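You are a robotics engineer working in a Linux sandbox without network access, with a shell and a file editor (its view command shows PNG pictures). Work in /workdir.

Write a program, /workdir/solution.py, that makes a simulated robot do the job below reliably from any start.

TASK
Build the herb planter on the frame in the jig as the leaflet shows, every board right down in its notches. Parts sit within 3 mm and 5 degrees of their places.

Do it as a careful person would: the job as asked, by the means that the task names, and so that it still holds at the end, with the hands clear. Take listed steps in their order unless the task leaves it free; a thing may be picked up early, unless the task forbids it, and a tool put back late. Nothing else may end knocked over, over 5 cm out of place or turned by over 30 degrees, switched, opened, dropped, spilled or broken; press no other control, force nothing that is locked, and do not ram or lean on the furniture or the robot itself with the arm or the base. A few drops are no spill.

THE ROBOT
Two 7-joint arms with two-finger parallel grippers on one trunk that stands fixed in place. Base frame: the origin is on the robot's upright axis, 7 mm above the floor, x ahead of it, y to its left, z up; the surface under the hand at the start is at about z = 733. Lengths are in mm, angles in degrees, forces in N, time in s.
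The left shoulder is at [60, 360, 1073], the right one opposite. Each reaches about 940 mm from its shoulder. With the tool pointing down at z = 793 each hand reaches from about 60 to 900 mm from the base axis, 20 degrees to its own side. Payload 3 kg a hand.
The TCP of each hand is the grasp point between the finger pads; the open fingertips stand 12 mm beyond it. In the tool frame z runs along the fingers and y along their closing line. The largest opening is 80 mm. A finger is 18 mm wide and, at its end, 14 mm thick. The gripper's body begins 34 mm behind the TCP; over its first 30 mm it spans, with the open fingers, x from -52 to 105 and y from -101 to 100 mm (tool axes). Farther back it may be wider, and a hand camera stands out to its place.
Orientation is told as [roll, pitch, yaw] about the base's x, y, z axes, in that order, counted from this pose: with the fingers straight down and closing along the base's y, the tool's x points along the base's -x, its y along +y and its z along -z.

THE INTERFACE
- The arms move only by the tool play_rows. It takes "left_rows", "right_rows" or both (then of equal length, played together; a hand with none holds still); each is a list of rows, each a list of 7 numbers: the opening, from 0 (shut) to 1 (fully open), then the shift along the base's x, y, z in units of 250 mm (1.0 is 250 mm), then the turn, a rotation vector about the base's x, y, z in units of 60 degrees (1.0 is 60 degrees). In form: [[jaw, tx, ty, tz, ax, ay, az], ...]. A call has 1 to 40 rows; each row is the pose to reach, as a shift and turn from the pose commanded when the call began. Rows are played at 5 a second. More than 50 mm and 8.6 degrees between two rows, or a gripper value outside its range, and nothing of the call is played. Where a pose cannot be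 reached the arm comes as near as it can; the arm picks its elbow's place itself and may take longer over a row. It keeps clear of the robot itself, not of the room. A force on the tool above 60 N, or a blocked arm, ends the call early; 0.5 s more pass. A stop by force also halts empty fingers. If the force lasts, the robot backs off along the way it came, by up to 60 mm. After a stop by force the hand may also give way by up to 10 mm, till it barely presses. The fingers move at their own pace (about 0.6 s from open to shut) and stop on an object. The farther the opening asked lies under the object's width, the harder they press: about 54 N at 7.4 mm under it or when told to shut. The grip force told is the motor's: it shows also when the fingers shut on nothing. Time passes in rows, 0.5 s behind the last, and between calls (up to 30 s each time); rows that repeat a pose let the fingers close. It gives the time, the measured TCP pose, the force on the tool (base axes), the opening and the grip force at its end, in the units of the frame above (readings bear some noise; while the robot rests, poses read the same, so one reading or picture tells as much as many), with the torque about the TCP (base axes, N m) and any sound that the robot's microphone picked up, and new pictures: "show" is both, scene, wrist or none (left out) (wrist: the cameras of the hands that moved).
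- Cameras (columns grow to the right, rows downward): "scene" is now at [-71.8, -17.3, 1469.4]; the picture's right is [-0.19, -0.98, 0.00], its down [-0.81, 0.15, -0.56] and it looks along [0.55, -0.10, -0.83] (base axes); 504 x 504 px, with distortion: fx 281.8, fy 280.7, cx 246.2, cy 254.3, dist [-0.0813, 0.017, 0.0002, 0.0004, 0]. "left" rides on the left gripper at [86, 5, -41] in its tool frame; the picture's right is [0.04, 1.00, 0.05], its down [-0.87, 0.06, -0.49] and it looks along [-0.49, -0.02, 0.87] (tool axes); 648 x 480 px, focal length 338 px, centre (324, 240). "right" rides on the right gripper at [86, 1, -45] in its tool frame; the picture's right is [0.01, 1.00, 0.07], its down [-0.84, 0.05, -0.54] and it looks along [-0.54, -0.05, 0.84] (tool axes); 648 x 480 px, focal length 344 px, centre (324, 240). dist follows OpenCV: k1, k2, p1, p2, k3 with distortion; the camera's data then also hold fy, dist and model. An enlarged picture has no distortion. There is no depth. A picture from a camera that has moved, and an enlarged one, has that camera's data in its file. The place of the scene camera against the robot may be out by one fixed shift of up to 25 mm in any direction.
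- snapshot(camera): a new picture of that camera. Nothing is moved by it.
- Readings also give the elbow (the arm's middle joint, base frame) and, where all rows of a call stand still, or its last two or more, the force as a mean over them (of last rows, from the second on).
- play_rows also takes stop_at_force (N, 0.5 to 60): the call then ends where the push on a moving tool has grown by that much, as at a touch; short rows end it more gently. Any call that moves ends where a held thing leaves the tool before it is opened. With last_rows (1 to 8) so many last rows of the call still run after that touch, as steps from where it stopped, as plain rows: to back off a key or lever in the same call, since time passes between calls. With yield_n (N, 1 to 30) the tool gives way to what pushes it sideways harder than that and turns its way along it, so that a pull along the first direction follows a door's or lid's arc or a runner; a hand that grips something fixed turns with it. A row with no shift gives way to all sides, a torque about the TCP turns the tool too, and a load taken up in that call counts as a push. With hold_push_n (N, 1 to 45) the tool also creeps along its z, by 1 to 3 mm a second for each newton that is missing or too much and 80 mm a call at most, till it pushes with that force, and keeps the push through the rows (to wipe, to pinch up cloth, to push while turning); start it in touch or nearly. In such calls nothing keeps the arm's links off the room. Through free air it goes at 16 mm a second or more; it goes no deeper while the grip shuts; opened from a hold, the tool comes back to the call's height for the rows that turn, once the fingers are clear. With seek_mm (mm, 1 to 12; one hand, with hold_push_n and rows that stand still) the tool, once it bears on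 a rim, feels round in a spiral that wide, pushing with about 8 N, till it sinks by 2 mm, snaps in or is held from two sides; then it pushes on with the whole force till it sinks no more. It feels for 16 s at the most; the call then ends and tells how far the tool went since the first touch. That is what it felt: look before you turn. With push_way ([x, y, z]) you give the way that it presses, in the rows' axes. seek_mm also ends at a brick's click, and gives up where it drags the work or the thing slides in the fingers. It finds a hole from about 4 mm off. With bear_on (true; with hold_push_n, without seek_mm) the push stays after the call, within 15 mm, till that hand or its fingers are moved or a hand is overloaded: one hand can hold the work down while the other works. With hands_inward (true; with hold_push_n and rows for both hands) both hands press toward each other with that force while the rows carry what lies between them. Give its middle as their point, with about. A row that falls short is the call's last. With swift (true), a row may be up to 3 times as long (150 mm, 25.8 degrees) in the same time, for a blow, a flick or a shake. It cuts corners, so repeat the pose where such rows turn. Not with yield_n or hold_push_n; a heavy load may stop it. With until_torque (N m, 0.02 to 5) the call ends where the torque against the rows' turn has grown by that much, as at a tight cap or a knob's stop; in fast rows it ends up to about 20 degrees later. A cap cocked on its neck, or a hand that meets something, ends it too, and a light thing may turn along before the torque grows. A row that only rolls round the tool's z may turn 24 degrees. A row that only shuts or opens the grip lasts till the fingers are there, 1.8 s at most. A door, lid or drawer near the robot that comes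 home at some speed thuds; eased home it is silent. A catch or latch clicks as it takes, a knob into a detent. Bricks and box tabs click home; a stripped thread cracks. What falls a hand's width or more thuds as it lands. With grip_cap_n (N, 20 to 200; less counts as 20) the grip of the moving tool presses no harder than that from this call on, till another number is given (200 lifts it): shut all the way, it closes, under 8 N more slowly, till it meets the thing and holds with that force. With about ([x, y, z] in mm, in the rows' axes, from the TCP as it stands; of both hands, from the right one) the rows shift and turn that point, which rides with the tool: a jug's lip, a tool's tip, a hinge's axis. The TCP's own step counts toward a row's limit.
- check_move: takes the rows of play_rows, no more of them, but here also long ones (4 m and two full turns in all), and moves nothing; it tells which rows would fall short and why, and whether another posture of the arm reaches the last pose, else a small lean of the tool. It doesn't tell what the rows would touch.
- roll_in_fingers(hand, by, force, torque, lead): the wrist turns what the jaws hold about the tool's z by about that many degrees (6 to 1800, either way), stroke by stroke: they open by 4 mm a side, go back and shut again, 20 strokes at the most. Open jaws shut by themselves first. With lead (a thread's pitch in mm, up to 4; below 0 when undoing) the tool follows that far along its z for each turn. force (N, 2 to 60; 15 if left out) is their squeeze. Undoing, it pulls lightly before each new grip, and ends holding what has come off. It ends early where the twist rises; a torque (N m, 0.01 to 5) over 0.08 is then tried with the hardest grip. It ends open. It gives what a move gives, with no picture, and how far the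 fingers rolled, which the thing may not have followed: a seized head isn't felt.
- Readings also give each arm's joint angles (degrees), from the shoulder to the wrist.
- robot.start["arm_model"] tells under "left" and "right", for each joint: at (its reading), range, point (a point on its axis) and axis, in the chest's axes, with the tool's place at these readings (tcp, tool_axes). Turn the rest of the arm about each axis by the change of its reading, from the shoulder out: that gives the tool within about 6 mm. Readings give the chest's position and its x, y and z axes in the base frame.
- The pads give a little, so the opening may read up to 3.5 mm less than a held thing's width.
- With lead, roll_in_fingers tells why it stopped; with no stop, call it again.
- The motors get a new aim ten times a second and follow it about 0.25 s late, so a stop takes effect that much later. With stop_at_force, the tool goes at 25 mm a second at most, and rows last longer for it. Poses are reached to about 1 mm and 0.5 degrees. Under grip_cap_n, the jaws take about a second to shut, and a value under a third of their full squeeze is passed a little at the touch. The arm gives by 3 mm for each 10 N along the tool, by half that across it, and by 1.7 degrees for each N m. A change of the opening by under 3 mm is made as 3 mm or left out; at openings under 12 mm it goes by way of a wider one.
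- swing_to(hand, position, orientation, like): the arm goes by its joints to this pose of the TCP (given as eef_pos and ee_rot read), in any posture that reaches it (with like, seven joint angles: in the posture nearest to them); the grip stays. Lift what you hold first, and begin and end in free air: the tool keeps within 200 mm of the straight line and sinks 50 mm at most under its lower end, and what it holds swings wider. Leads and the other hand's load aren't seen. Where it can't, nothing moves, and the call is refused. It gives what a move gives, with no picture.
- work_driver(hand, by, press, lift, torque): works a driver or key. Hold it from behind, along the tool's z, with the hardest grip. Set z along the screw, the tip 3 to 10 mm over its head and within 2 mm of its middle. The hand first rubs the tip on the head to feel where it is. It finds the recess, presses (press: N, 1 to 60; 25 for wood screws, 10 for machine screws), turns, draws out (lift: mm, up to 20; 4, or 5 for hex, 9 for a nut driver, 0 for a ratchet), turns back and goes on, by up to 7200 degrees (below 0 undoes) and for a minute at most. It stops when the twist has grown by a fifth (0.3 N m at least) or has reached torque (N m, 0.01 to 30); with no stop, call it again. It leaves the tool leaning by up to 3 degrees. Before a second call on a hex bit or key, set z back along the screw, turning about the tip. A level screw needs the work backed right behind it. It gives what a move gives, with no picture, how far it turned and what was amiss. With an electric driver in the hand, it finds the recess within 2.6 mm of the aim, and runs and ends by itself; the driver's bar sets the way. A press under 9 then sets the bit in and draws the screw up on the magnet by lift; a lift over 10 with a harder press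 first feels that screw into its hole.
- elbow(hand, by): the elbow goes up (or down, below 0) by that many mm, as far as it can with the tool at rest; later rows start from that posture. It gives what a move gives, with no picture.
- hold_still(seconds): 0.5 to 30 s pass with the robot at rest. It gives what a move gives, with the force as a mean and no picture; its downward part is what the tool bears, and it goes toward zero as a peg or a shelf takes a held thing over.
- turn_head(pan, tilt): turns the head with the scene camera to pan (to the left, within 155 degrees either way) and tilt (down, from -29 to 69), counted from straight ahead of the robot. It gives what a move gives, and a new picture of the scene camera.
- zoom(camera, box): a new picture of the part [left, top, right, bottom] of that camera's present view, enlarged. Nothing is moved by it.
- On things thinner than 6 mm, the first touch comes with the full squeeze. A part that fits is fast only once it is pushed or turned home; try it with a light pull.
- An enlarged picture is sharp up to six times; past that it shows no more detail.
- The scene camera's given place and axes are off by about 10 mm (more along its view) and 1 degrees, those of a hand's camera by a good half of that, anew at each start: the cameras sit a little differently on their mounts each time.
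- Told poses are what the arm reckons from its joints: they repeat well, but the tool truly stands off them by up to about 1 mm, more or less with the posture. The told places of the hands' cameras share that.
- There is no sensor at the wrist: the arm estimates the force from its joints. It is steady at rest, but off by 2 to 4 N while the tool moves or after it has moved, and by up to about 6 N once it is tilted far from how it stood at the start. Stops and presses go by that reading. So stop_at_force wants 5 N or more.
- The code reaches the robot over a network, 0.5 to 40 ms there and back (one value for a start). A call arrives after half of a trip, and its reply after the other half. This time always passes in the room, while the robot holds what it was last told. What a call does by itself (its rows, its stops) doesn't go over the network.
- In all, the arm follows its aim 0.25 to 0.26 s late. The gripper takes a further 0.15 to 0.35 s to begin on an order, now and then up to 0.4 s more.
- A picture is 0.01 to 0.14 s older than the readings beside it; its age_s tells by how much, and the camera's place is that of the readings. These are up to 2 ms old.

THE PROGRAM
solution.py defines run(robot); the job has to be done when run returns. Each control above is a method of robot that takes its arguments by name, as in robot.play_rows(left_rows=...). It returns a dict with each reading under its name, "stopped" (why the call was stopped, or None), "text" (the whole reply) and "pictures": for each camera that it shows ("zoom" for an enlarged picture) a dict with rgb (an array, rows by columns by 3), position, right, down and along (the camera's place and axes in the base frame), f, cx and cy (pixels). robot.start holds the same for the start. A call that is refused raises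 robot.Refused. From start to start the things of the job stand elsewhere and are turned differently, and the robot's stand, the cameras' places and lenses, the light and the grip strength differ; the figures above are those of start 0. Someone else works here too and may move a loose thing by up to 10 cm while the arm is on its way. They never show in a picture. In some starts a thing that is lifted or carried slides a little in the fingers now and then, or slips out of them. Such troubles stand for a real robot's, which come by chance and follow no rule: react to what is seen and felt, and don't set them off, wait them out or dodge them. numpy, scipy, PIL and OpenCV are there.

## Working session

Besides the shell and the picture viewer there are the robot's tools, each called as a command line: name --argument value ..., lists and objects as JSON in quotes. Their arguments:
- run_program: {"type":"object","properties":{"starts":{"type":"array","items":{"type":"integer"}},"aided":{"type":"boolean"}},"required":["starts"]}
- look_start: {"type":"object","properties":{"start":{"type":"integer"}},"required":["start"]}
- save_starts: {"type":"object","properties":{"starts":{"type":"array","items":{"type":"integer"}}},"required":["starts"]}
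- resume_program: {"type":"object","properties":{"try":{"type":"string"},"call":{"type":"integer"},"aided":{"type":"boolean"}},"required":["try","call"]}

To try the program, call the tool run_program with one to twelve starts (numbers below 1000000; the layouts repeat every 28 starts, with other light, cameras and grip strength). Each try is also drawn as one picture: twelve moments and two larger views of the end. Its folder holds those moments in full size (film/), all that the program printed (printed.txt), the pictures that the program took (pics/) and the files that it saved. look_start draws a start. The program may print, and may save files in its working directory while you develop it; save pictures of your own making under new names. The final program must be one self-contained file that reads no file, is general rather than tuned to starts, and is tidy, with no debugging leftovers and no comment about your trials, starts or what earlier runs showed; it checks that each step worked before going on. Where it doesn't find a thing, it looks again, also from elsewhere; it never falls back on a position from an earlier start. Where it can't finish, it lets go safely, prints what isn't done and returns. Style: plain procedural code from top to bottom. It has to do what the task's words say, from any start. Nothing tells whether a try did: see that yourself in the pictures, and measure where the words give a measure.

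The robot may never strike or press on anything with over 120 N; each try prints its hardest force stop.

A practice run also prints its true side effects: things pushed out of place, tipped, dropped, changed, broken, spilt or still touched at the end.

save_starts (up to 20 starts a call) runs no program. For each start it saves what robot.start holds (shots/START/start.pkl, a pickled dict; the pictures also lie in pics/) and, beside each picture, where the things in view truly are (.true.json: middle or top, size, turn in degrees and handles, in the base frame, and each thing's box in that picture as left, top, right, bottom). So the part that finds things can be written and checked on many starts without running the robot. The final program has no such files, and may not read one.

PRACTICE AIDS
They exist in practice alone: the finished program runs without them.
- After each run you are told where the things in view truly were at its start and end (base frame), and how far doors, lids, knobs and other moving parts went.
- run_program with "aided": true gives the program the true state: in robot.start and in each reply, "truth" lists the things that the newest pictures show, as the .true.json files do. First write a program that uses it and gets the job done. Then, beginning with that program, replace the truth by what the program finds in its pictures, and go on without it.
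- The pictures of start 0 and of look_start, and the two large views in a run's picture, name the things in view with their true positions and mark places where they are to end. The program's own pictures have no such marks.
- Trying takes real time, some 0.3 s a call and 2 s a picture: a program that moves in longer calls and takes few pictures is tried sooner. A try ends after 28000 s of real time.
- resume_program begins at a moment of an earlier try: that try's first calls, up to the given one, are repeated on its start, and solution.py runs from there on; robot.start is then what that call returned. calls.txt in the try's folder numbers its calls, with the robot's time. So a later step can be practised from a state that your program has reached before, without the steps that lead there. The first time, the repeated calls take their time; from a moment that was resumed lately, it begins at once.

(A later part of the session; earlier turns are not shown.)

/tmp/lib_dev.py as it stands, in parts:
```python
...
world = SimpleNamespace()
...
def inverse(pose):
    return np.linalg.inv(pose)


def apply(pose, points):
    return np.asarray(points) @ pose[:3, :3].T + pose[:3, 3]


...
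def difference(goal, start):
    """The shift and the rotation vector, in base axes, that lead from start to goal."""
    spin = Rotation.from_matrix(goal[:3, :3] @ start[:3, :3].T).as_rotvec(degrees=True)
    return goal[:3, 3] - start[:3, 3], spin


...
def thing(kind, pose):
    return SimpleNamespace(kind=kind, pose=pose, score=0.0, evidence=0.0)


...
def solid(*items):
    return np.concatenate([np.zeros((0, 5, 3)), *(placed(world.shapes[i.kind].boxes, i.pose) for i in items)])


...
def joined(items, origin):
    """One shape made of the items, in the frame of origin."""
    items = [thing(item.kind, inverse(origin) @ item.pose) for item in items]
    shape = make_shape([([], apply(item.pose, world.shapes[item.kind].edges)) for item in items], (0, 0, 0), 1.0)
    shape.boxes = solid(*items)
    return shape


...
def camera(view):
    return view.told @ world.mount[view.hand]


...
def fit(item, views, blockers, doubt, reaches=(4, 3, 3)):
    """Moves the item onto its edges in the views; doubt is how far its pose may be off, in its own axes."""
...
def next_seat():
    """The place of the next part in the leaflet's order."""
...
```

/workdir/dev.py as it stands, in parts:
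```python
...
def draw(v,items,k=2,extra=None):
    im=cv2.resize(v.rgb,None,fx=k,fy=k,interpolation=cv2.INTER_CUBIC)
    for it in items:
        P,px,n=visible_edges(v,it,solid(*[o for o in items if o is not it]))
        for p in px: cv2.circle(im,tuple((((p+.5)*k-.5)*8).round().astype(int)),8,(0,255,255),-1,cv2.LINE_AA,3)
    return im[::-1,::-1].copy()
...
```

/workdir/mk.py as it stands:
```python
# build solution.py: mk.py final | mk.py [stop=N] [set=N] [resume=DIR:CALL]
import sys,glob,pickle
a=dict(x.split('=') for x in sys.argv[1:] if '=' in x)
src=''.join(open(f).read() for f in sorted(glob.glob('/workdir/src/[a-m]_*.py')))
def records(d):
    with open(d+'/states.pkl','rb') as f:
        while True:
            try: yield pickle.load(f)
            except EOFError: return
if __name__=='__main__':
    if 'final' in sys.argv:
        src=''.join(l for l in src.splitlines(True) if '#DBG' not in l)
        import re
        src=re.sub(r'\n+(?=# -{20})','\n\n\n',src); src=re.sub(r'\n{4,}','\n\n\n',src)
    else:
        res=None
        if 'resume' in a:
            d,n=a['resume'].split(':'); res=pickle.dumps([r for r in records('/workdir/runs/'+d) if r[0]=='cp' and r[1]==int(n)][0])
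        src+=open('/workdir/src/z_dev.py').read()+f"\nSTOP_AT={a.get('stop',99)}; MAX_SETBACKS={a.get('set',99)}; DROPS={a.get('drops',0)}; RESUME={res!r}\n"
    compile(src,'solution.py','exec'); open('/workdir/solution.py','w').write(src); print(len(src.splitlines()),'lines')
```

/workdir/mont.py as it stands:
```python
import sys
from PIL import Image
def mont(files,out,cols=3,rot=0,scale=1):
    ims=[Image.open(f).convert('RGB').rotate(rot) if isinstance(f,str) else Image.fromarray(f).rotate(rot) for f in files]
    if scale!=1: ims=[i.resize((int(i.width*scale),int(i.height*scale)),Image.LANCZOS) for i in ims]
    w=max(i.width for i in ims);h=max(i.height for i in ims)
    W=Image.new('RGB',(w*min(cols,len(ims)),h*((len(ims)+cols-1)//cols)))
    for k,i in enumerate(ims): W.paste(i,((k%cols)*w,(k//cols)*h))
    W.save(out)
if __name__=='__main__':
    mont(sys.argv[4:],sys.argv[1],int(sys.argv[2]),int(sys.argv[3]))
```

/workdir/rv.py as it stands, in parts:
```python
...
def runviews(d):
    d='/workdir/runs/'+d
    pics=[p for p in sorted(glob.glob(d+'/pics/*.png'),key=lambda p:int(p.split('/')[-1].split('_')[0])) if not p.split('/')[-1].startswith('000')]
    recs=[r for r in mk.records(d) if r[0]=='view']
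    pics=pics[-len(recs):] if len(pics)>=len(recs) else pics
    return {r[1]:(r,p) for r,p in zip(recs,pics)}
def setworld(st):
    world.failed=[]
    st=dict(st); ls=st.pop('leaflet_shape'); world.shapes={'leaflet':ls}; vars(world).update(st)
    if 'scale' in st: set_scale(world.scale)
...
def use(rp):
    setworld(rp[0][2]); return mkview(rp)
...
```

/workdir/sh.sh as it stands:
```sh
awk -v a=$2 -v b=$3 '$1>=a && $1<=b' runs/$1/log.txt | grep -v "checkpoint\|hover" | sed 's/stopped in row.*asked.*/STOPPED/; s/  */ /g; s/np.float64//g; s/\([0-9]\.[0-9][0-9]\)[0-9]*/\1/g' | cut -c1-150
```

```bash
cd /workdir && cat > t44.py <<'E'
from rv import *
V=[r for r in mk.records('/workdir/runs/023_start65') if r[0]=='view']
print(len(V)); 
for t in V[-1][4]: print(t)
setworld(V[-1][2]); print(world.frame.pose, len(world.built), world.scale)
E
python t44.py | cut -c1-260; cat dev.py | head -40; cat ed.py
```

```text
185
{'name': 'floor slat', 'centre': [660.0, -195.0, 763.0], 'size': [90.0, 39.0, 16.0], 'yaw': 3.0, 'tilt': 0, 'foot_top_z': [755.0, 771.0]}
{'name': 'floor slat', 'centre': [657.0, -137.0, 763.0], 'size': [90.0, 39.0, 16.0], 'yaw': 3.0, 'tilt': 0, 'foot_top_z': [755.0, 771.0]}
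{'name': 'floor slat', 'centre': [663.0, -253.0, 763.0], 'size': [90.0, 39.0, 16.0], 'yaw': 3.0, 'tilt': 0, 'foot_top_z': [755.0, 771.0]}
{'name': 'long notched board', 'centre': [607.0, -198.0, 802.0], 'size': [234.0, 14.0, 38.0], 'yaw': 93.0, 'tilt': 0, 'foot_top_z': [783.0, 821.0]}
{'name': 'long notched board', 'centre': [714.0, -192.0, 763.0], 'size': [234.0, 14.0, 38.0], 'yaw': 93.0, 'tilt': 0, 'foot_top_z': [744.0, 782.0]}
{'name': 'short notched board', 'centre': [665.0, -288.0, 782.0], 'size': [156.0, 14.0, 38.0], 'yaw': 3.0, 'tilt': 0, 'foot_top_z': [763.0, 802.0]}
{'name': 'short notched board', 'centre': [665.0, -287.0, 821.0], 'size': [156.0, 14.0, 38.0], 'yaw': 3.0, 'tilt': 0, 'foot_top_z': [802.0, 840.0]}
{'name': 'long notched board', 'centre': [714.0, -193.0, 802.0], 'size': [234.0, 14.0, 38.0], 'yaw': 93.0, 'tilt': 0, 'foot_top_z': [783.0, 821.0]}
{'name': 'long notched board', 'centre': [606.0, -197.0, 763.0], 'size': [234.0, 14.0, 38.0], 'yaw': -87.0, 'tilt': 0, 'foot_top_z': [744.0, 782.0]}
{'name': 'short notched board', 'centre': [656.0, -103.0, 821.0], 'size': [156.0, 14.0, 38.0], 'yaw': 3.0, 'tilt': 180, 'foot_top_z': [802.0, 840.0]}
{'name': 'short notched board', 'centre': [665.0, -287.0, 860.0], 'size': [156.0, 14.0, 38.0], 'yaw': 3.0, 'tilt': 0, 'foot_top_z': [841.0, 879.0]}
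{'name': 'long notched board', 'centre': [714.0, -192.0, 841.0], 'size': [234.0, 14.0, 38.0], 'yaw': -87.0, 'tilt': 0, 'foot_top_z': [821.0, 860.0]}
{'name': 'long notched board', 'centre': [607.0, -198.0, 841.0], 'size': [234.0, 14.0, 38.0], 'yaw': -87.0, 'tilt': 180, 'foot_top_z': [821.0, 860.0]}
{'name': 'short notched board', 'centre': [655.0, -103.0, 782.0], 'size': [156.0, 14.0, 38.0], 'yaw': 3.0, 'tilt': 0, 'foot_top_z': [763.0, 802.0]}
{'name': 'short notched board', 'centre': [656.0, -102.0, 860.0], 'size': [156.0, 14.0, 38.0], 'yaw': -177.0, 'tilt': 0, 'foot_top_z': [841.0, 879.0]}
{'name': 'dowelled strip', 'centre': [714.0, -191.0, 877.0], 'size': [234.0, 14.0, 33.0], 'yaw': -87.0, 'tilt': 0, 'foot_top_z': [860.0, 894.0]}
[[   0.05    1.      0.    659.23]
 [  -1.      0.05   -0.   -194.9 ]
 [  -0.     -0.      1.    735.8 ]
 [   0.      0.      0.      1.  ]] 18 0.9729957714337065
import pickle,glob,numpy as np,cv2,time,sys
from mont import mont
from PIL import Image
_src=''.join(open(f).read() for f in sorted(glob.glob('/workdir/src/[a-m]_*.py')))
open('/tmp/lib_dev.py','w').write(_src)
exec(compile(_src,'/tmp/lib_dev.py','exec'))
np.set_printoptions(precision=2,suppress=True,linewidth=200)
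def load(path):
    d,truth=pickle.load(open(path,'rb'))
    world.mount={h:np.eye(4) for h in HANDS}; world.mount_doubt=9.; world.grey={}; world.shapes={}
    world.robot=SimpleNamespace(start=d[0]['read'])
    views=[]; world.reply=d[0]['read']; world.bracket={p['cam']:inverse(tool_pose(p['cam']))@told_camera(p) for p in d[1:3]}
    for p in d:
        if p['cam'] in HANDS and p['position'][1]<(520 if 'start10' in path else 400):
            views.append(make_view(p['cam'],p))
    return views,truth
def loadcal(d):
    import os
    views,truth=load(d+'/pics.pkl')
    if not os.path.exists(d+'/cal.pkl'):
        P=None; calibrate(views); balance_colours(views); z=world.bench
        pickle.dump((world.mount,world.grey,P,z),open(d+'/cal.pkl','wb'))
    world.mount,world.grey,P,world.bench=pickle.load(open(d+'/cal.pkl','rb')); world.mount_doubt=2.
    return views,truth,P
def draw(v,items,k=2,extra=None):
    im=cv2.resize(v.rgb,None,fx=k,fy=k,interpolation=cv2.INTER_CUBIC)
    for it in items:
        P,px,n=visible_edges(v,it,solid(*[o for o in items if o is not it]))
        for p in px: cv2.circle(im,tuple((((p+.5)*k-.5)*8).round().astype(int)),8,(0,255,255),-1,cv2.LINE_AA,3)
    return im[::-1,::-1].copy()
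NAME={'floor slat':'slat','long notched board':'long','short notched board':'short','dowelled strip':'strip','dark cap rail':'cap'}

def sdir(s): return sorted(glob.glob(f'/workdir/runs/00[789]_start{s}'))[0]
def sub(f,*pairs):
    import glob
    p=glob.glob(f'/workdir/src/{f}_*.py')[0]; s=open(p).read()
    for a,b in zip(pairs[::2],pairs[1::2]):
        assert s.count(a)==1,(f,a,s.count(a))
        s=s.replace(a,b)
    open(p,'w').write(s)
def func(f,name,new):
    import glob,re
    p=glob.glob(f'/workdir/src/{f}_*.py')[0]; s=open(p).read()
    m=re.search(r'^def '+name+r'\(.*?\n(?=\n\n\S|\n*\Z)',s,re.S|re.M); assert m,name
    open(p,'w').write(s[:m.start()]+new.strip('\n')+'\n'+s[m.end():])
```

```bash
cd /workdir && cat > t45.py <<'E'
# per step: offset of the base (frame+jig+slats) and of the top two courses from NOMINAL, in frame axes, in hover views
from rv import *
import dev,re
dev.note=lambda *a:None
np.set_printoptions(precision=1,suppress=True,linewidth=220,floatmode='fixed',sign=' ')
def nominal(n):
    keep=world.built; out=[]
    for k in range(n):
        world.built=list(out); out.append(next_seat())
    world.built=keep; return out
def off(view,items,others,at,doubt):
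    world.shapes['p']=joined(items,at)
    s=fit(thing('p',at),[view],others,doubt,reaches=(7,5,3,3))
    return np.concatenate(difference(inverse(at)@s.pose,np.eye(4))),s.score,s.evidence
for d in sys.argv[1:]:
    run=d[5:]; R=runviews(run); print(run); last=None
    for l in open(d+'/log.txt'):
        c=int(l.split()[0]) if l.split() and l.split()[0].isdigit() else -1
        if ' in hand ' in l: last=c
        if ' planter ' in l and c==last:
            v=use(R[c]); n=len(world.built)
            if n<5: continue
            N=nominal(n+1); seat=N.pop(); held=solid(thing(world.held[v.hand].kind,v.tool@world.held[v.hand].pose))
            at=world.frame.pose.copy(); at[:3,3]=seat.pose[:3,3]
            a=off(v,[world.frame,world.jig],np.concatenate([solid(*N),held]),at,[1,1,1,.01,.01,.01])
            k=(n-3)//2*2+1
            b=off(v,N[k:k+2],np.concatenate([solid(*N[:k],*N[k+2:]),held]),at,[1,1,1,.01,.01,.01])
            print(n,seat.kind[:4],v.hand[0],'base',a[0][:3],'%.2f %4d'%a[1:],'top',b[0][:3],'%.2f %4d'%b[1:],'cam',apply(inverse(at),camera(v)[:3,3]).round())
E
python t45.py runs/026_start146 runs/026_start156 runs/026_start157
```

```text
026_start146
5 shor r base [ 0.4 -0.0  0.5] 0.68   34 top [-0.1  0.9 -0.3] 0.76   38 cam [  3.0 -90.0 108.0]
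6 shor l base [-0.3  0.9 -0.2] 0.71   25 top [-0.6  1.0 -0.2] 0.69   19 cam [  3.0 -75.0 101.0]
7 long r base [ 0.4  0.0  0.6] 0.64   40 top [ 0.5  0.3  0.8] 0.71   21 cam [  99.0    3.0  125.0]
8 long l base [-0.0  0.6  0.2] 0.64   26 top [ 0.5  1.0  0.7] 0.73   20 cam [-84.0  -2.0 115.0]
9 shor r base [ 0.3 -0.2  0.8] 0.66   28 top [ 0.9  0.5  0.2] 0.61   24 cam [  2.0 -89.0 109.0]
10 shor l base [-0.5  0.3  0.3] 0.64   13 top [-0.1  0.9  0.2] 0.60   15 cam [   1.0 -113.0   72.0]
11 long r base [ 0.5  0.1  0.3] 0.69   33 top [ 0.3  0.9  0.7] 0.68   18 cam [  99.0    3.0  124.0]
12 long r base [ 0.5  0.0  0.4] 0.69   34 top [ 0.0 -0.3  1.1] 0.60    8 cam [  97.0    3.0  125.0]
13 shor l base [-0.2  0.0 -0.7] 0.60   12 top [-0.6  0.6  0.4] 0.68   21 cam [ -3.0  75.0 101.0]
14 shor l base [-0.2  0.0  0.0] 0.23   -3 top [-1.0  0.5 -0.1] 0.74   31 cam [   2.0 -113.0   73.0]
15 stri r base [ 0.7  0.5  0.0] 0.66   26 top [ 0.0 -0.1  1.4] 0.67   13 cam [  99.0    3.0  115.0]
16 stri r base [ 0.5  0.3  0.5] 0.70   32 top [-0.2  0.1 -0.4] 0.59    7 cam [  98.0    3.0  115.0]
17 cap r base [ 0.7  0.3 -0.2] 0.67   18 top [-1.6 -0.1 -0.4] 0.83   26 cam [  99.0    3.0  112.0]
18 cap r base [ 0.3  0.3  0.0] 0.66   13 top [-1.4  0.2  0.1] 0.67    7 cam [  97.0    4.0  112.0]
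026_start156
5 shor r base [ 0.2  0.4  0.4] 0.66   24 top [ 0.4  0.9  0.2] 0.56   11 cam [  0.0 -86.0 107.0]
6 shor r base [ 0.4  0.2  0.8] 0.62   17 top [ 0.6  0.5  0.2] 0.69   19 cam [  1.0 -87.0 106.0]
7 long r base [ 0.5  0.3  0.4] 0.57   22 top [ 0.6  0.9  1.2] 0.64   11 cam [  97.0    1.0  123.0]
8 long l base [-0.8  0.2  0.1] 0.60   15 top [-0.8 -0.1  1.2] 0.62    8 cam [-101.0   -4.0   99.0]
9 shor r base [ 0.5  0.3  0.5] 0.63   25 top [ 1.2  0.6 -0.1] 0.60   17 cam [  1.0 -73.0 123.0]
10 shor r base [ 0.6  0.5  1.0] 0.62   17 top [ 1.1  0.9  0.1] 0.63   16 cam [  1.0 -86.0 106.0]
11 long r base [ 0.3  0.3 -0.4] 0.57   17 top [ 1.0  0.9  1.2] 0.65   13 cam [  96.0    0.0  123.0]
12 long r base [ 0.4  0.9  0.2] 0.62   20 top [ 0.9  1.2  0.4] 0.75   24 cam [  78.0    1.0  134.0]
13 shor r base [ 0.1  0.0  0.7] 0.63   30 top [ 0.6  0.1  0.2] 0.45    0 cam [  0.0 -73.0 122.0]
14 shor l base [ 0.0  0.0  0.0] 0.00   -4 top [-0.3 -0.8 -0.6] 0.67   25 cam [   4.0 -115.0   68.0]
15 stri r base [ 0.8  0.6  0.2] 0.59   23 top [ 0.4  0.8 -0.7] 0.39   -1 cam [  51.0    1.0  112.0]
16 stri r base [ 0.7  0.9 -0.0] 0.65   25 top [ 0.3  0.4  0.8] 0.67   10 cam [  96.0    1.0  113.0]
17 cap r base [ 0.8  0.8  0.5] 0.50    4 top [-0.4 -0.6 -0.7] 0.69   12 cam [  95.0    1.0  110.0]
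18 cap r base [ 0.3  0.8  0.1] 0.70   19 top [-0.0  0.0  0.0] 0.54    2 cam [  94.0    1.0  110.0]
026_start157
5 shor r base [-0.2  0.1  1.4] 0.60   13 top [-0.9  1.1  0.5] 0.66   16 cam [ -2.0 -76.0  88.0]
6 shor r base [-0.3  0.7  0.5] 0.67   18 top [-1.1  0.8  0.7] 0.67   17 cam [ -3.0 -76.0  88.0]
7 long r base [-0.2 -0.3  0.4] 0.63   25 top [-1.1 -0.3  0.9] 0.64    9 cam [ 87.0  -3.0 101.0]
8 long r base [-0.2  0.1  1.1] 0.62   21 top [-0.9  0.1  1.0] 0.62    7 cam [ 86.0  -1.0 103.0]
9 shor r base [-0.1  0.3  1.5] 0.63   14 top [-1.2  0.9  0.4] 0.64   18 cam [ -2.0 -77.0  87.0]
10 shor l base [-0.5  0.4 -1.3] 0.65   24 top [-0.9  1.0 -0.6] 0.66   27 cam [  10.0   76.0  104.0]
11 long r base [ 0.0 -0.1  1.0] 0.62   22 top [-0.8  0.1  1.5] 0.71   13 cam [ 87.0  -3.0 103.0]
12 long r base [ 0.1  0.0  1.1] 0.68   30 top [-0.5  0.6  1.2] 0.61    7 cam [ 87.0  -2.0 101.0]
13 shor r base [-0.1  0.5  0.9] 0.59    7 top [-0.3  0.9  0.7] 0.59   13 cam [ -2.0 -76.0  88.0]
14 shor l base [-0.6  0.7 -0.3] 0.58   12 top [-1.2  1.3 -0.7] 0.67   32 cam [   9.0   29.0  116.0]
15 stri r base [-0.6 -0.3  0.5] 0.61   19 top [-0.2  0.2  1.2] 0.71   11 cam [87.0 -2.0 95.0]
16 stri l base [-1.4  1.4 -0.5] 0.58    7 top [-0.4 -0.3 -0.9] 0.29  -17 cam [-107.0    9.0   80.0]
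17 cap r base [ 0.4 -0.1  0.8] 0.56    8 top [ 0.0 -0.7  1.7] 0.57    4 cam [87.0 -2.0 92.0]
17 cap r base [ 0.2 -0.4  0.8] 0.54    6 top [ 0.0 -0.6  1.6] 0.46    0 cam [87.0 -3.0 92.0]
17 cap r base [ 0.2  0.1  0.6] 0.57    9 top [ 0.0 -0.9  0.5] 0.36   -3 cam [87.0 -3.0 92.0]
17 cap r base [-0.3 -0.5 -0.4] 0.65   14 top [ 0.0 -0.9  0.5] 0.35   -3 cam [87.0 -3.0 92.0]
17 cap r base [-0.3 -0.6 -0.4] 0.53    5 top [ 0.0 -0.5  0.5] 0.41   -1 cam [86.0 -2.0 93.0]
18 cap r base [ 0.0 -0.1  1.0] 0.62   12 top [ 0.0 -0.3 -0.3] 0.41    0 cam [88.0 -2.0 91.0]
```

```bash
cd /workdir && grep -n "SEATED short 14" runs/026_start157/log.txt | cut -c1-40; n=$(grep "SEATED short 14" runs/026_start157/log.txt | awk '{print $1}'); bash sh.sh 026_start157 $n 9999 | grep -v "built\|confirm\|grip \|above" | head -90
```

```text
302: 501  756.1 SEATED short 14 [ 0.39  
 501 756.1 planter [ 0.4 0.33 -0.05 0.31 0. 0.26] 0.66
 501 756.1 planter [ 0.49 -0. 0.29 0.36 -0.06 0.23] 0.7
 501 756.1 SEATED short 14 [ 0.39 0.09 -0.88] [-0.84 0.11 -0.3 ] 0.8
 509 771.3 feel [ 0.54 -0.6 0.49 0.01 0.1 0.15] [-1.3, 1.5, 1.8] None
 514 778.4 in hand [-0.01 -0.11 0.96 0.01 -0.67 -0.3 ] 0.55 0.55
 516 779.5 in hand [-0. -0. -0.01 0. 0.15 0.01] 0.58 0.57
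 516 779.5 planter [ 0.25 0.25 1.42 0.08 0.45 -0.11] 0.64
 518 783.3 feel [ 0.5 0.64 3.91 1.06 0.01 -0.1 ] [-0.9, -0.4, 8.0] None
 523 787.6 planter [-0.11 -0.1 0.72 0.21 0.29 0.16] 0.64
 523 787.6 planter [-0.23 -0.08 1.37 -0.07 0.32 0.27] 0.7
 523 787.6 SEATED strip 15 [-0.89 0.31 -0.89] [-0.17 -0.19 -0.21] 0.67
 529 798.7 feel [ 0.32 0.14 -0.26 -0.2 0.03 0.08] [-0.6, -0.2, 0.8] None
 535 807.4 in hand [ 0. -0.09 -1.08 -0.01 -0.12 -0.04] 0.69 0.69
 537 808.5 in hand [ 0. -0.05 -0.09 -0.08 -0.06 0.02] 0.7 0.7
 537 808.5 planter [-1.12 1.29 -0.89 0.11 0.09 0.16] 0.62
 539 812.4 feel [ 0.17 -0.2 2.69 0.07 -0.08 -0.01] [-1.1, -0.1, 3.3] None
 544 816.1 planter [-0.44 -0.45 -1.55 0.4 0.34 0.09] 0.43
 544 816.1 planter [ 0.3 -0.43 -0.27 0.13 0.43 -0.13] 0.53
 544 816.1 SEATED strip 16 [ 0.05 -0.28 -0.25] [ 0.67 -0.66 0.09] 0.73
 550 827.5 feel [-0.08 -0.07 -0.32 0.09 -0.01 0.01] [-0.2, 0.0, 1.2] None
 555 834.7 in hand [ 0.15 -0. 1.35 0.05 -0.48 -0.01] 0.55 0.56
 557 835.8 in hand [-0.12 0.01 0.21 0.02 -0.18 0.01] 0.54 0.54
 557 835.8 planter [ 0.99 0.35 2.79 0.11 0.29 -0.26] 0.59
 559 839.2 feel [ 1.19 0.03 15.43 0.35 -0.05 0.01] [-0.6, 2.4, 1.1] STOPPED
 562 841.2 in hand [ 0.12 0.01 -0.12 0.05 0.1 -0. ] 0.54 0.54
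 564 842.3 in hand [-0.13 -0.03 0. 0.03 0.03 -0.03] 0.53 0.53
 564 842.3 planter [ 0.61 0.13 2.32 0.09 0.28 -0.1 ] 0.58
 566 845.5 feel [ 1.24 0.64 15.72 0.22 -0.26 -0.08] [-1.4, 1.7, 1.9] STOPPED
 569 847.5 in hand [ 0.13 0.03 0.01 0.05 -0.04 0.03] 0.55 0.55
 571 848.6 in hand [-0.11 0. 0.14 0.02 -0.14 0. ] 0.52 0.51
 571 848.6 planter [0.18 0.41 1.68 0.06 0.25 0.03] 0.56
 573 851.8 feel [ 0.79 0.67 16.54 0.34 -0.14 0.29] [-0.5, 2.3, 1.4] STOPPED
 576 854.0 in hand [ 0.07 -0.05 -0.26 0.05 0.29 -0.07] 0.53 0.53
 578 855.1 in hand [-0.06 0.01 0.1 0.02 -0.16 0.03] 0.53 0.53
 578 855.1 planter [-0.27 0.39 1.58 0.01 0.11 0.15] 0.58
 580 858.1 feel [ 1.2 0.13 16.6 0.36 -0.02 0.2 ] [-1.8, 0.3, 2.4] STOPPED
 581 859.0 SETBACK the part does not go down
 583 859.9 in hand [-0.01 -0.01 -0. 0.03 0.03 -0.02] 0.53 0.53
 583 859.9 SET DOWN [ 410.9 -422.65 749.53]
 586 868.1 feel [ 1. 0.05 2.97 0.19 -0.37 -0.14] [-2.1, 2.5, 1.8] STOPPED
 637 927.2 loose [0, 0, 0, 0, 2] [0.82 0.85] 0.85 17
 641 937.6 feel [ 0.69 -0.53 0.39 0.12 0.29 -0.12] [-1.9, 1.6, 0.9] None
 648 946.8 in hand [ 0.75 -0.03 0.02 0. 0.53 0.12] 0.57 0.52
 650 947.9 in hand [ 0.12 0.02 0.2 -0.05 0.16 -0.01] 0.53 0.53
 650 947.9 planter [-0.74 0.31 1.19 -0.03 0.02 0.24] 0.58
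 652 951.6 feel [0.74 0.35 2.8 0.38 0.17 0.28] [-3.3, 0.8, 5.4] None
 657 955.8 planter [-1.04 0.3 -0.2 -0.04 0.09 0.25] 0.56
 657 955.8 planter [-0.83 0.27 0.49 -0.09 0.09 0.1 ] 0.61
 657 955.8 SEATED cap 17 [-0.08 0.36 0.27] [ 0.11 -0.42 0.32] 0.74
 662 964.5 feel [-0.07 -0.34 0.29 -0.28 -0.41 0.42] [-3.6, 1.2, 0.3] None
 668 973.6 in hand [ 0.23 0.04 0.96 -0.04 0.23 -0.17] 0.56 0.56
 670 974.8 in hand [ 0.09 0. 0.13 -0.03 0.08 -0. ] 0.56 0.56
 670 974.8 planter [-0.7 -0.17 0.54 0.06 0.05 0.1 ] 0.61
 672 978.4 feel [ 0.46 0.27 3.43 0.64 -0.11 0.18] [-2.0, 0.6, 5.9] None
 677 982.6 planter [-0.67 -0.56 1.46 -0. -0.05 0.28] 0.7
 677 982.6 planter [ 0.2 -0.92 0.91 -0.06 0.03 0.22] 0.63
 677 982.6 SEATED cap 18 [-0.88 0.65 0.28] [-0.12 -0.09 -0.01] 0.64
 678 985.4 END 19
```

```bash
cd /workdir && cat rv2.py; bash sh.sh 026_start157 544 558; bash sh.sh 026_start157 637 651 | grep -v built; python rv2.py 026_start157:555 026_start157:557 026_start157:648 026_start157:650
```

```text
# python rv2.py run:call ... -> /tmp/v.png
from rv import *
ims=[]
for a in sys.argv[1:]:
    run,c=a.split(':'); R=runviews(run); v=use(R[int(c)]); its=[*world.fixed[:2],*world.built,*world.loose]
    if world.held[v.hand]: its.append(thing(world.held[v.hand].kind,v.tool@world.held[v.hand].pose))
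    k=2 if len(sys.argv)<3 else 1.1 if len(sys.argv)<6 else 0.8
    ims.append(draw(v,its,k))
n=1 if len(ims)==1 else 2 if len(ims)<5 else 3
while len(ims)%n: ims.append(ims[0]*0)
Image.fromarray(np.vstack([np.hstack(ims[i:i+n]) for i in range(0,len(ims),n)])).save('/tmp/v.png')
 544 816.1 planter [-0.44 -0.45 -1.55 0.4 0.34 0.09] 0.43
 544 816.1 planter [ 0.3 -0.43 -0.27 0.13 0.43 -0.13] 0.53
 544 816.1 SEATED strip 16 [ 0.05 -0.28 -0.25] [ 0.67 -0.66 0.09] 0.73
 544 816.1 PICK right cap 2 [ 671.28 -424.08 741.47] grip [-21.56 -0. 2.1 ] jaw 44.16 cost 2.83 True
 548 823.8 confirm cap [ 0.26 0.16 0. -0. -0. 0.11] 0.7 False
 550 827.5 feel [-0.08 -0.07 -0.32 0.09 -0.01 0.01] [-0.2, 0.0, 1.2] None
 551 828.8 grip 27.2 28.16 63.0 [-0.3, -0.2, 1.5]
 555 834.7 in hand [ 0.15 -0. 1.35 0.05 -0.48 -0.01] 0.55 0.56
 557 835.8 in hand [-0.12 0.01 0.21 0.02 -0.18 0.01] 0.54 0.54
 557 835.8 planter [ 0.99 0.35 2.79 0.11 0.29 -0.26] 0.59
 558 837.0 above [-0.21 0.33 0.03 -0.13 0.18 0.04]
 637 927.2 loose [0, 0, 0, 0, 2] [0.82 0.85] 0.85 17
 637 927.2 PICK right cap 2 [ 430.54 -424.22 741.47] grip [-21.56 0. 2.1 ] jaw 44.16 cost 3.05 True
 639 934.0 confirm cap [ 0.54 0.17 0. -0. -0. 0.08] 0.74 False
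 641 937.6 feel [ 0.69 -0.53 0.39 0.12 0.29 -0.12] [-1.9, 1.6, 0.9] None
 642 939.1 grip 27.2 28.16 62.6 [-1.6, 1.5, 0.7]
 648 946.8 in hand [ 0.75 -0.03 0.02 0. 0.53 0.12] 0.57 0.52
 650 947.9 in hand [ 0.12 0.02 0.2 -0.05 0.16 -0.01] 0.53 0.53
 650 947.9 planter [-0.74 0.31 1.19 -0.03 0.02 0.24] 0.58
 651 949.1 above [ 0.24 -0.15 0.5 0.19 0.28 -0.35]
```

View /tmp/v.png

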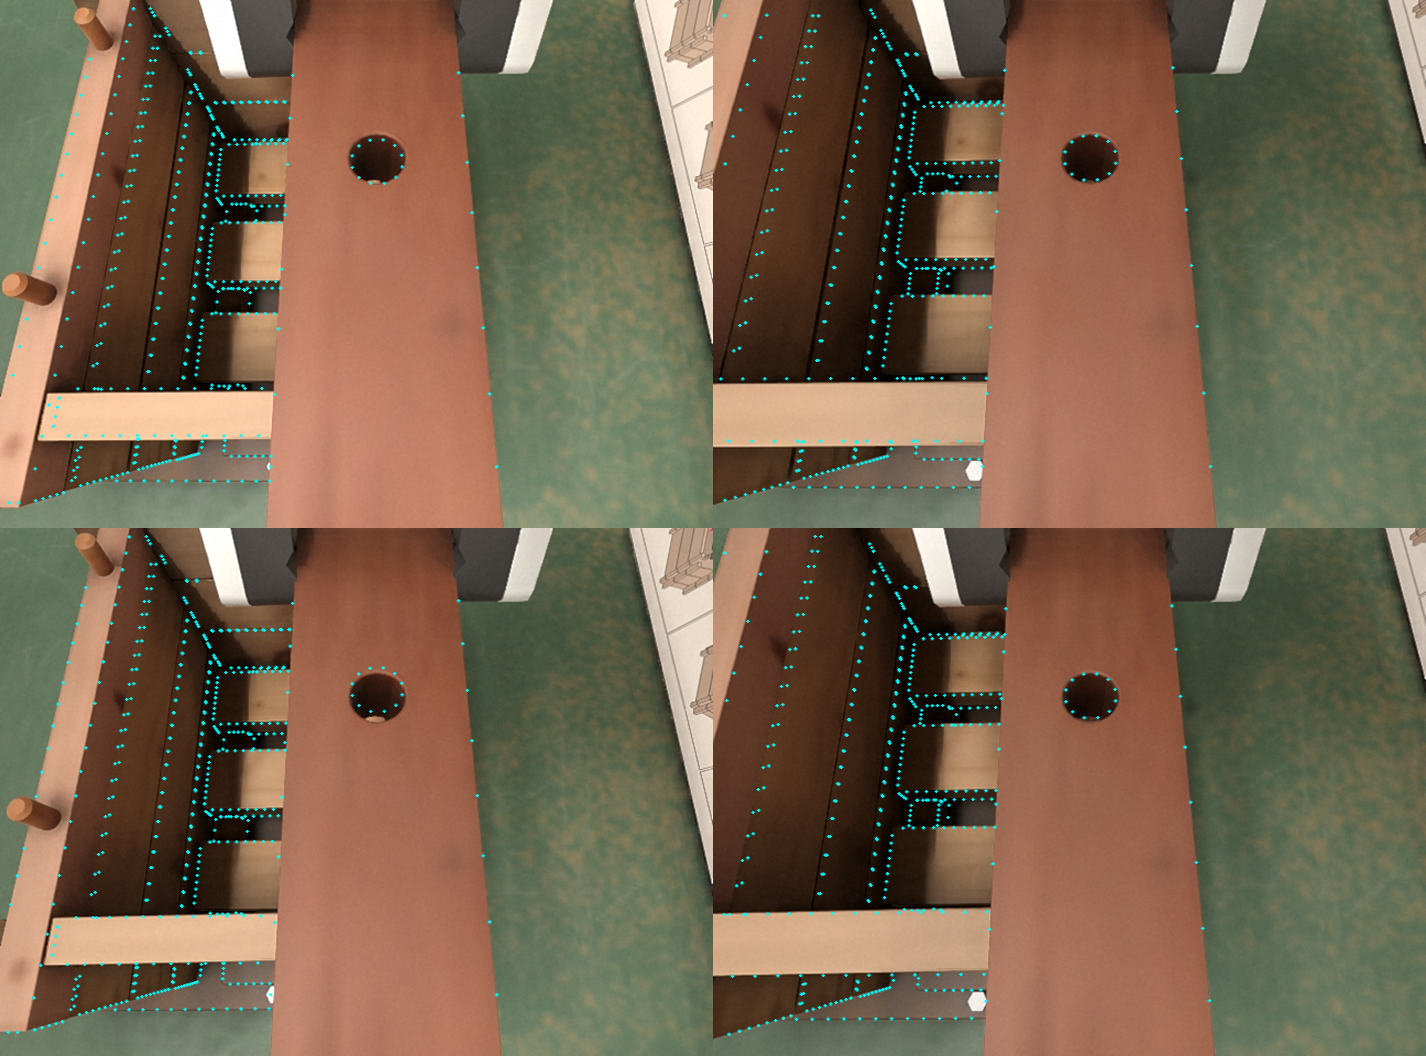

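```bash
cd /workdir && cat > t46.py <<'E'
from rv import *
R=runviews('026_start157'); ims=[]
for c in (542,544,555,648):
    if c not in R: print(c,[k for k in R if abs(k-c)<4]); continue
    v=use(R[c]); its=[*world.fixed[:2],*world.built,*world.loose]
    if c<550: its.append(next_seat())
    if world.held[v.hand]: its.append(thing(world.held[v.hand].kind,v.tool@world.held[v.hand].pose))
    im=draw(v,its,1.2) if c<550 else draw(v,its,2.4)[:576,:778]
    ims.append(im)
Image.fromarray(np.vstack([np.hstack(ims[:2]),np.hstack(ims[2:])])).save('/tmp/v.png')
E
python t46.py
```

```text
(no output)
```

View /tmp/v.png

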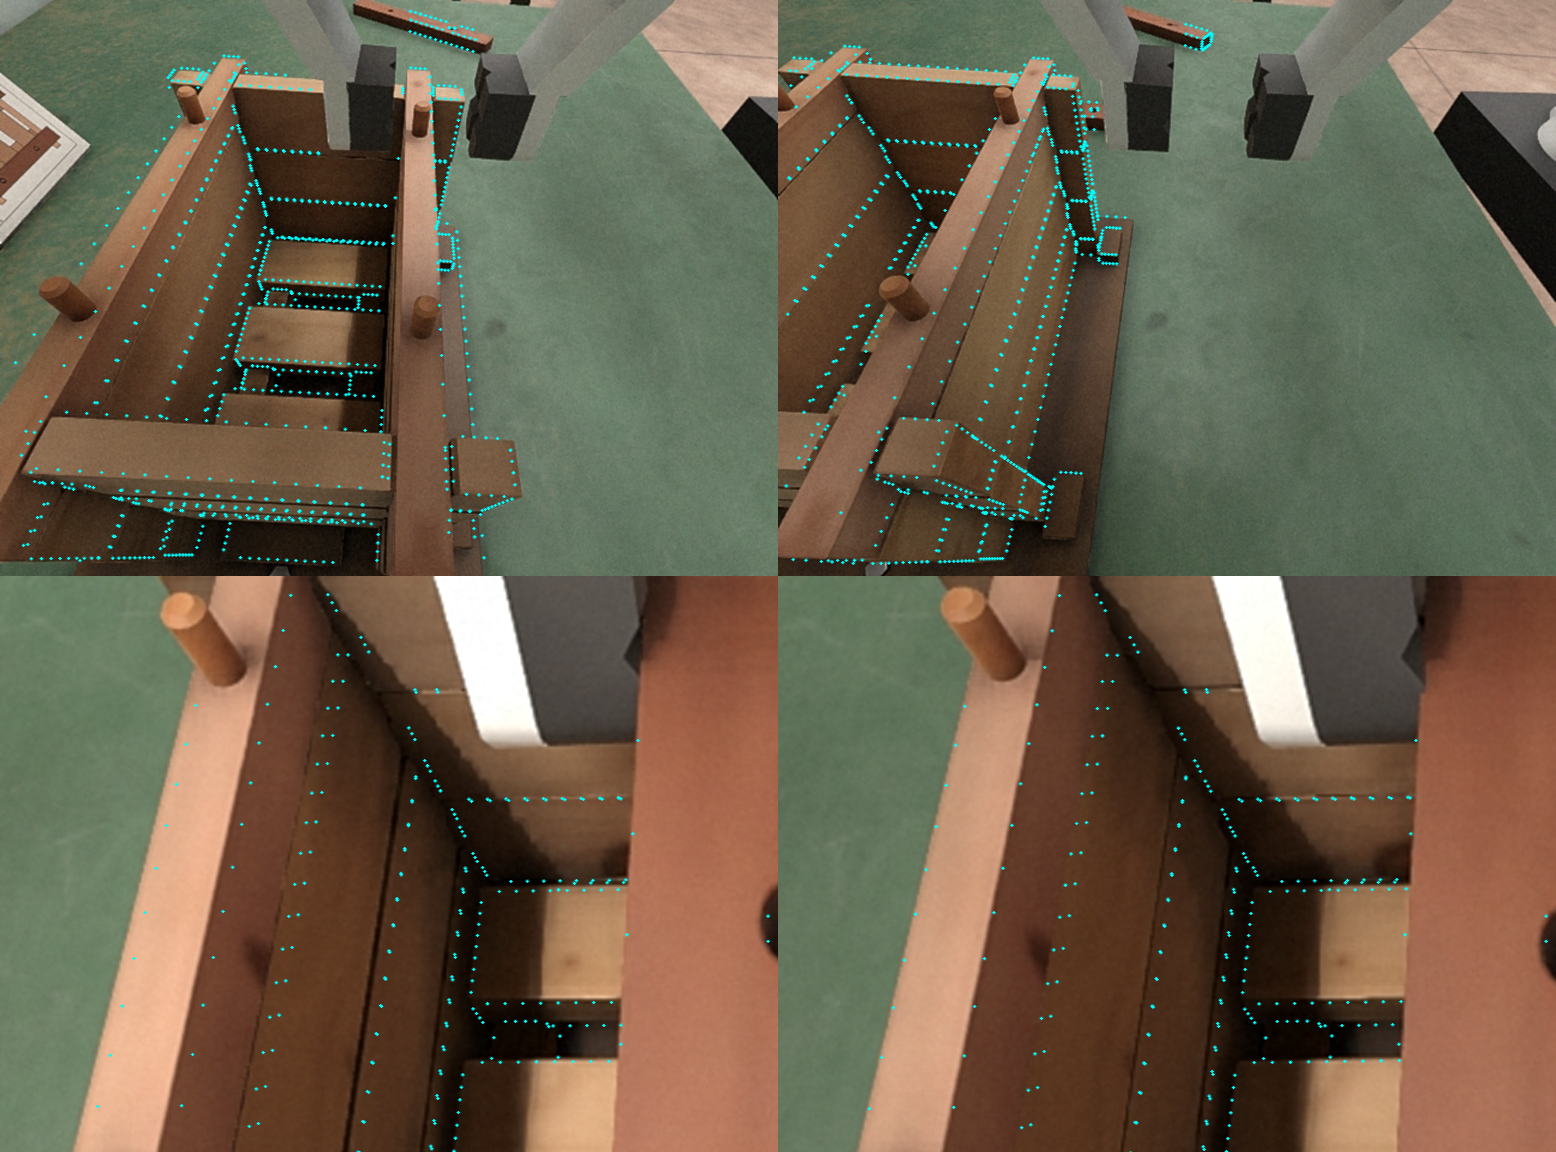

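```bash
cd /workdir && sed -i 's/(542,544,555,648)/(521,523,535,537)/; s/if c<550: its.append/if c<530: its.append/' t46.py && python t46.py; sed -n '534,545p' runs/026_start157/calls.txt | cut -c1-330; bash sh.sh 026_start157 524 540; grep -E "^ *53[78] " runs/026_start157/log.txt | grep hover
```

```text
534 807.4 s play_rows
535 807.4 s snapshot
536 808.5 s play_rows
537 808.5 s snapshot
538 809.7 s play_rows
539 812.4 s play_rows
540 813.3 s play_rows
541 815.0 s play_rows
542 815.0 s snapshot
543 816.1 s play_rows
544 816.1 s snapshot
545 820.0 s play_rows
 527 795.1 confirm strip [-1.84 1.04 -0. 0. 0. 0.01] 0.71 False
 529 798.7 feel [ 0.32 0.14 -0.26 -0.2 0.03 0.08] [-0.6, -0.2, 0.8] None
 530 800.0 grip 12.2 13.14 62.4 [-0.7, -0.3, 1.0]
 535 807.4 in hand [ 0. -0.09 -1.08 -0.01 -0.12 -0.04] 0.69 0.69
 537 808.5 in hand [ 0. -0.05 -0.09 -0.08 -0.06 0.02] 0.7 0.7
 537 808.5 planter [-1.12 1.29 -0.89 0.11 0.09 0.16] 0.62
 538 809.7 above [ 0.17 -0.3 -0.17 0.07 0.02 -0.01]
 539 812.4 feel [ 0.17 -0.2 2.69 0.07 -0.08 -0.01] [-1.1, -0.1, 3.3] None
 537  808.5 hover [-0.11 -0.06 -0.17  0.08 -0.01  0.1 ]
```

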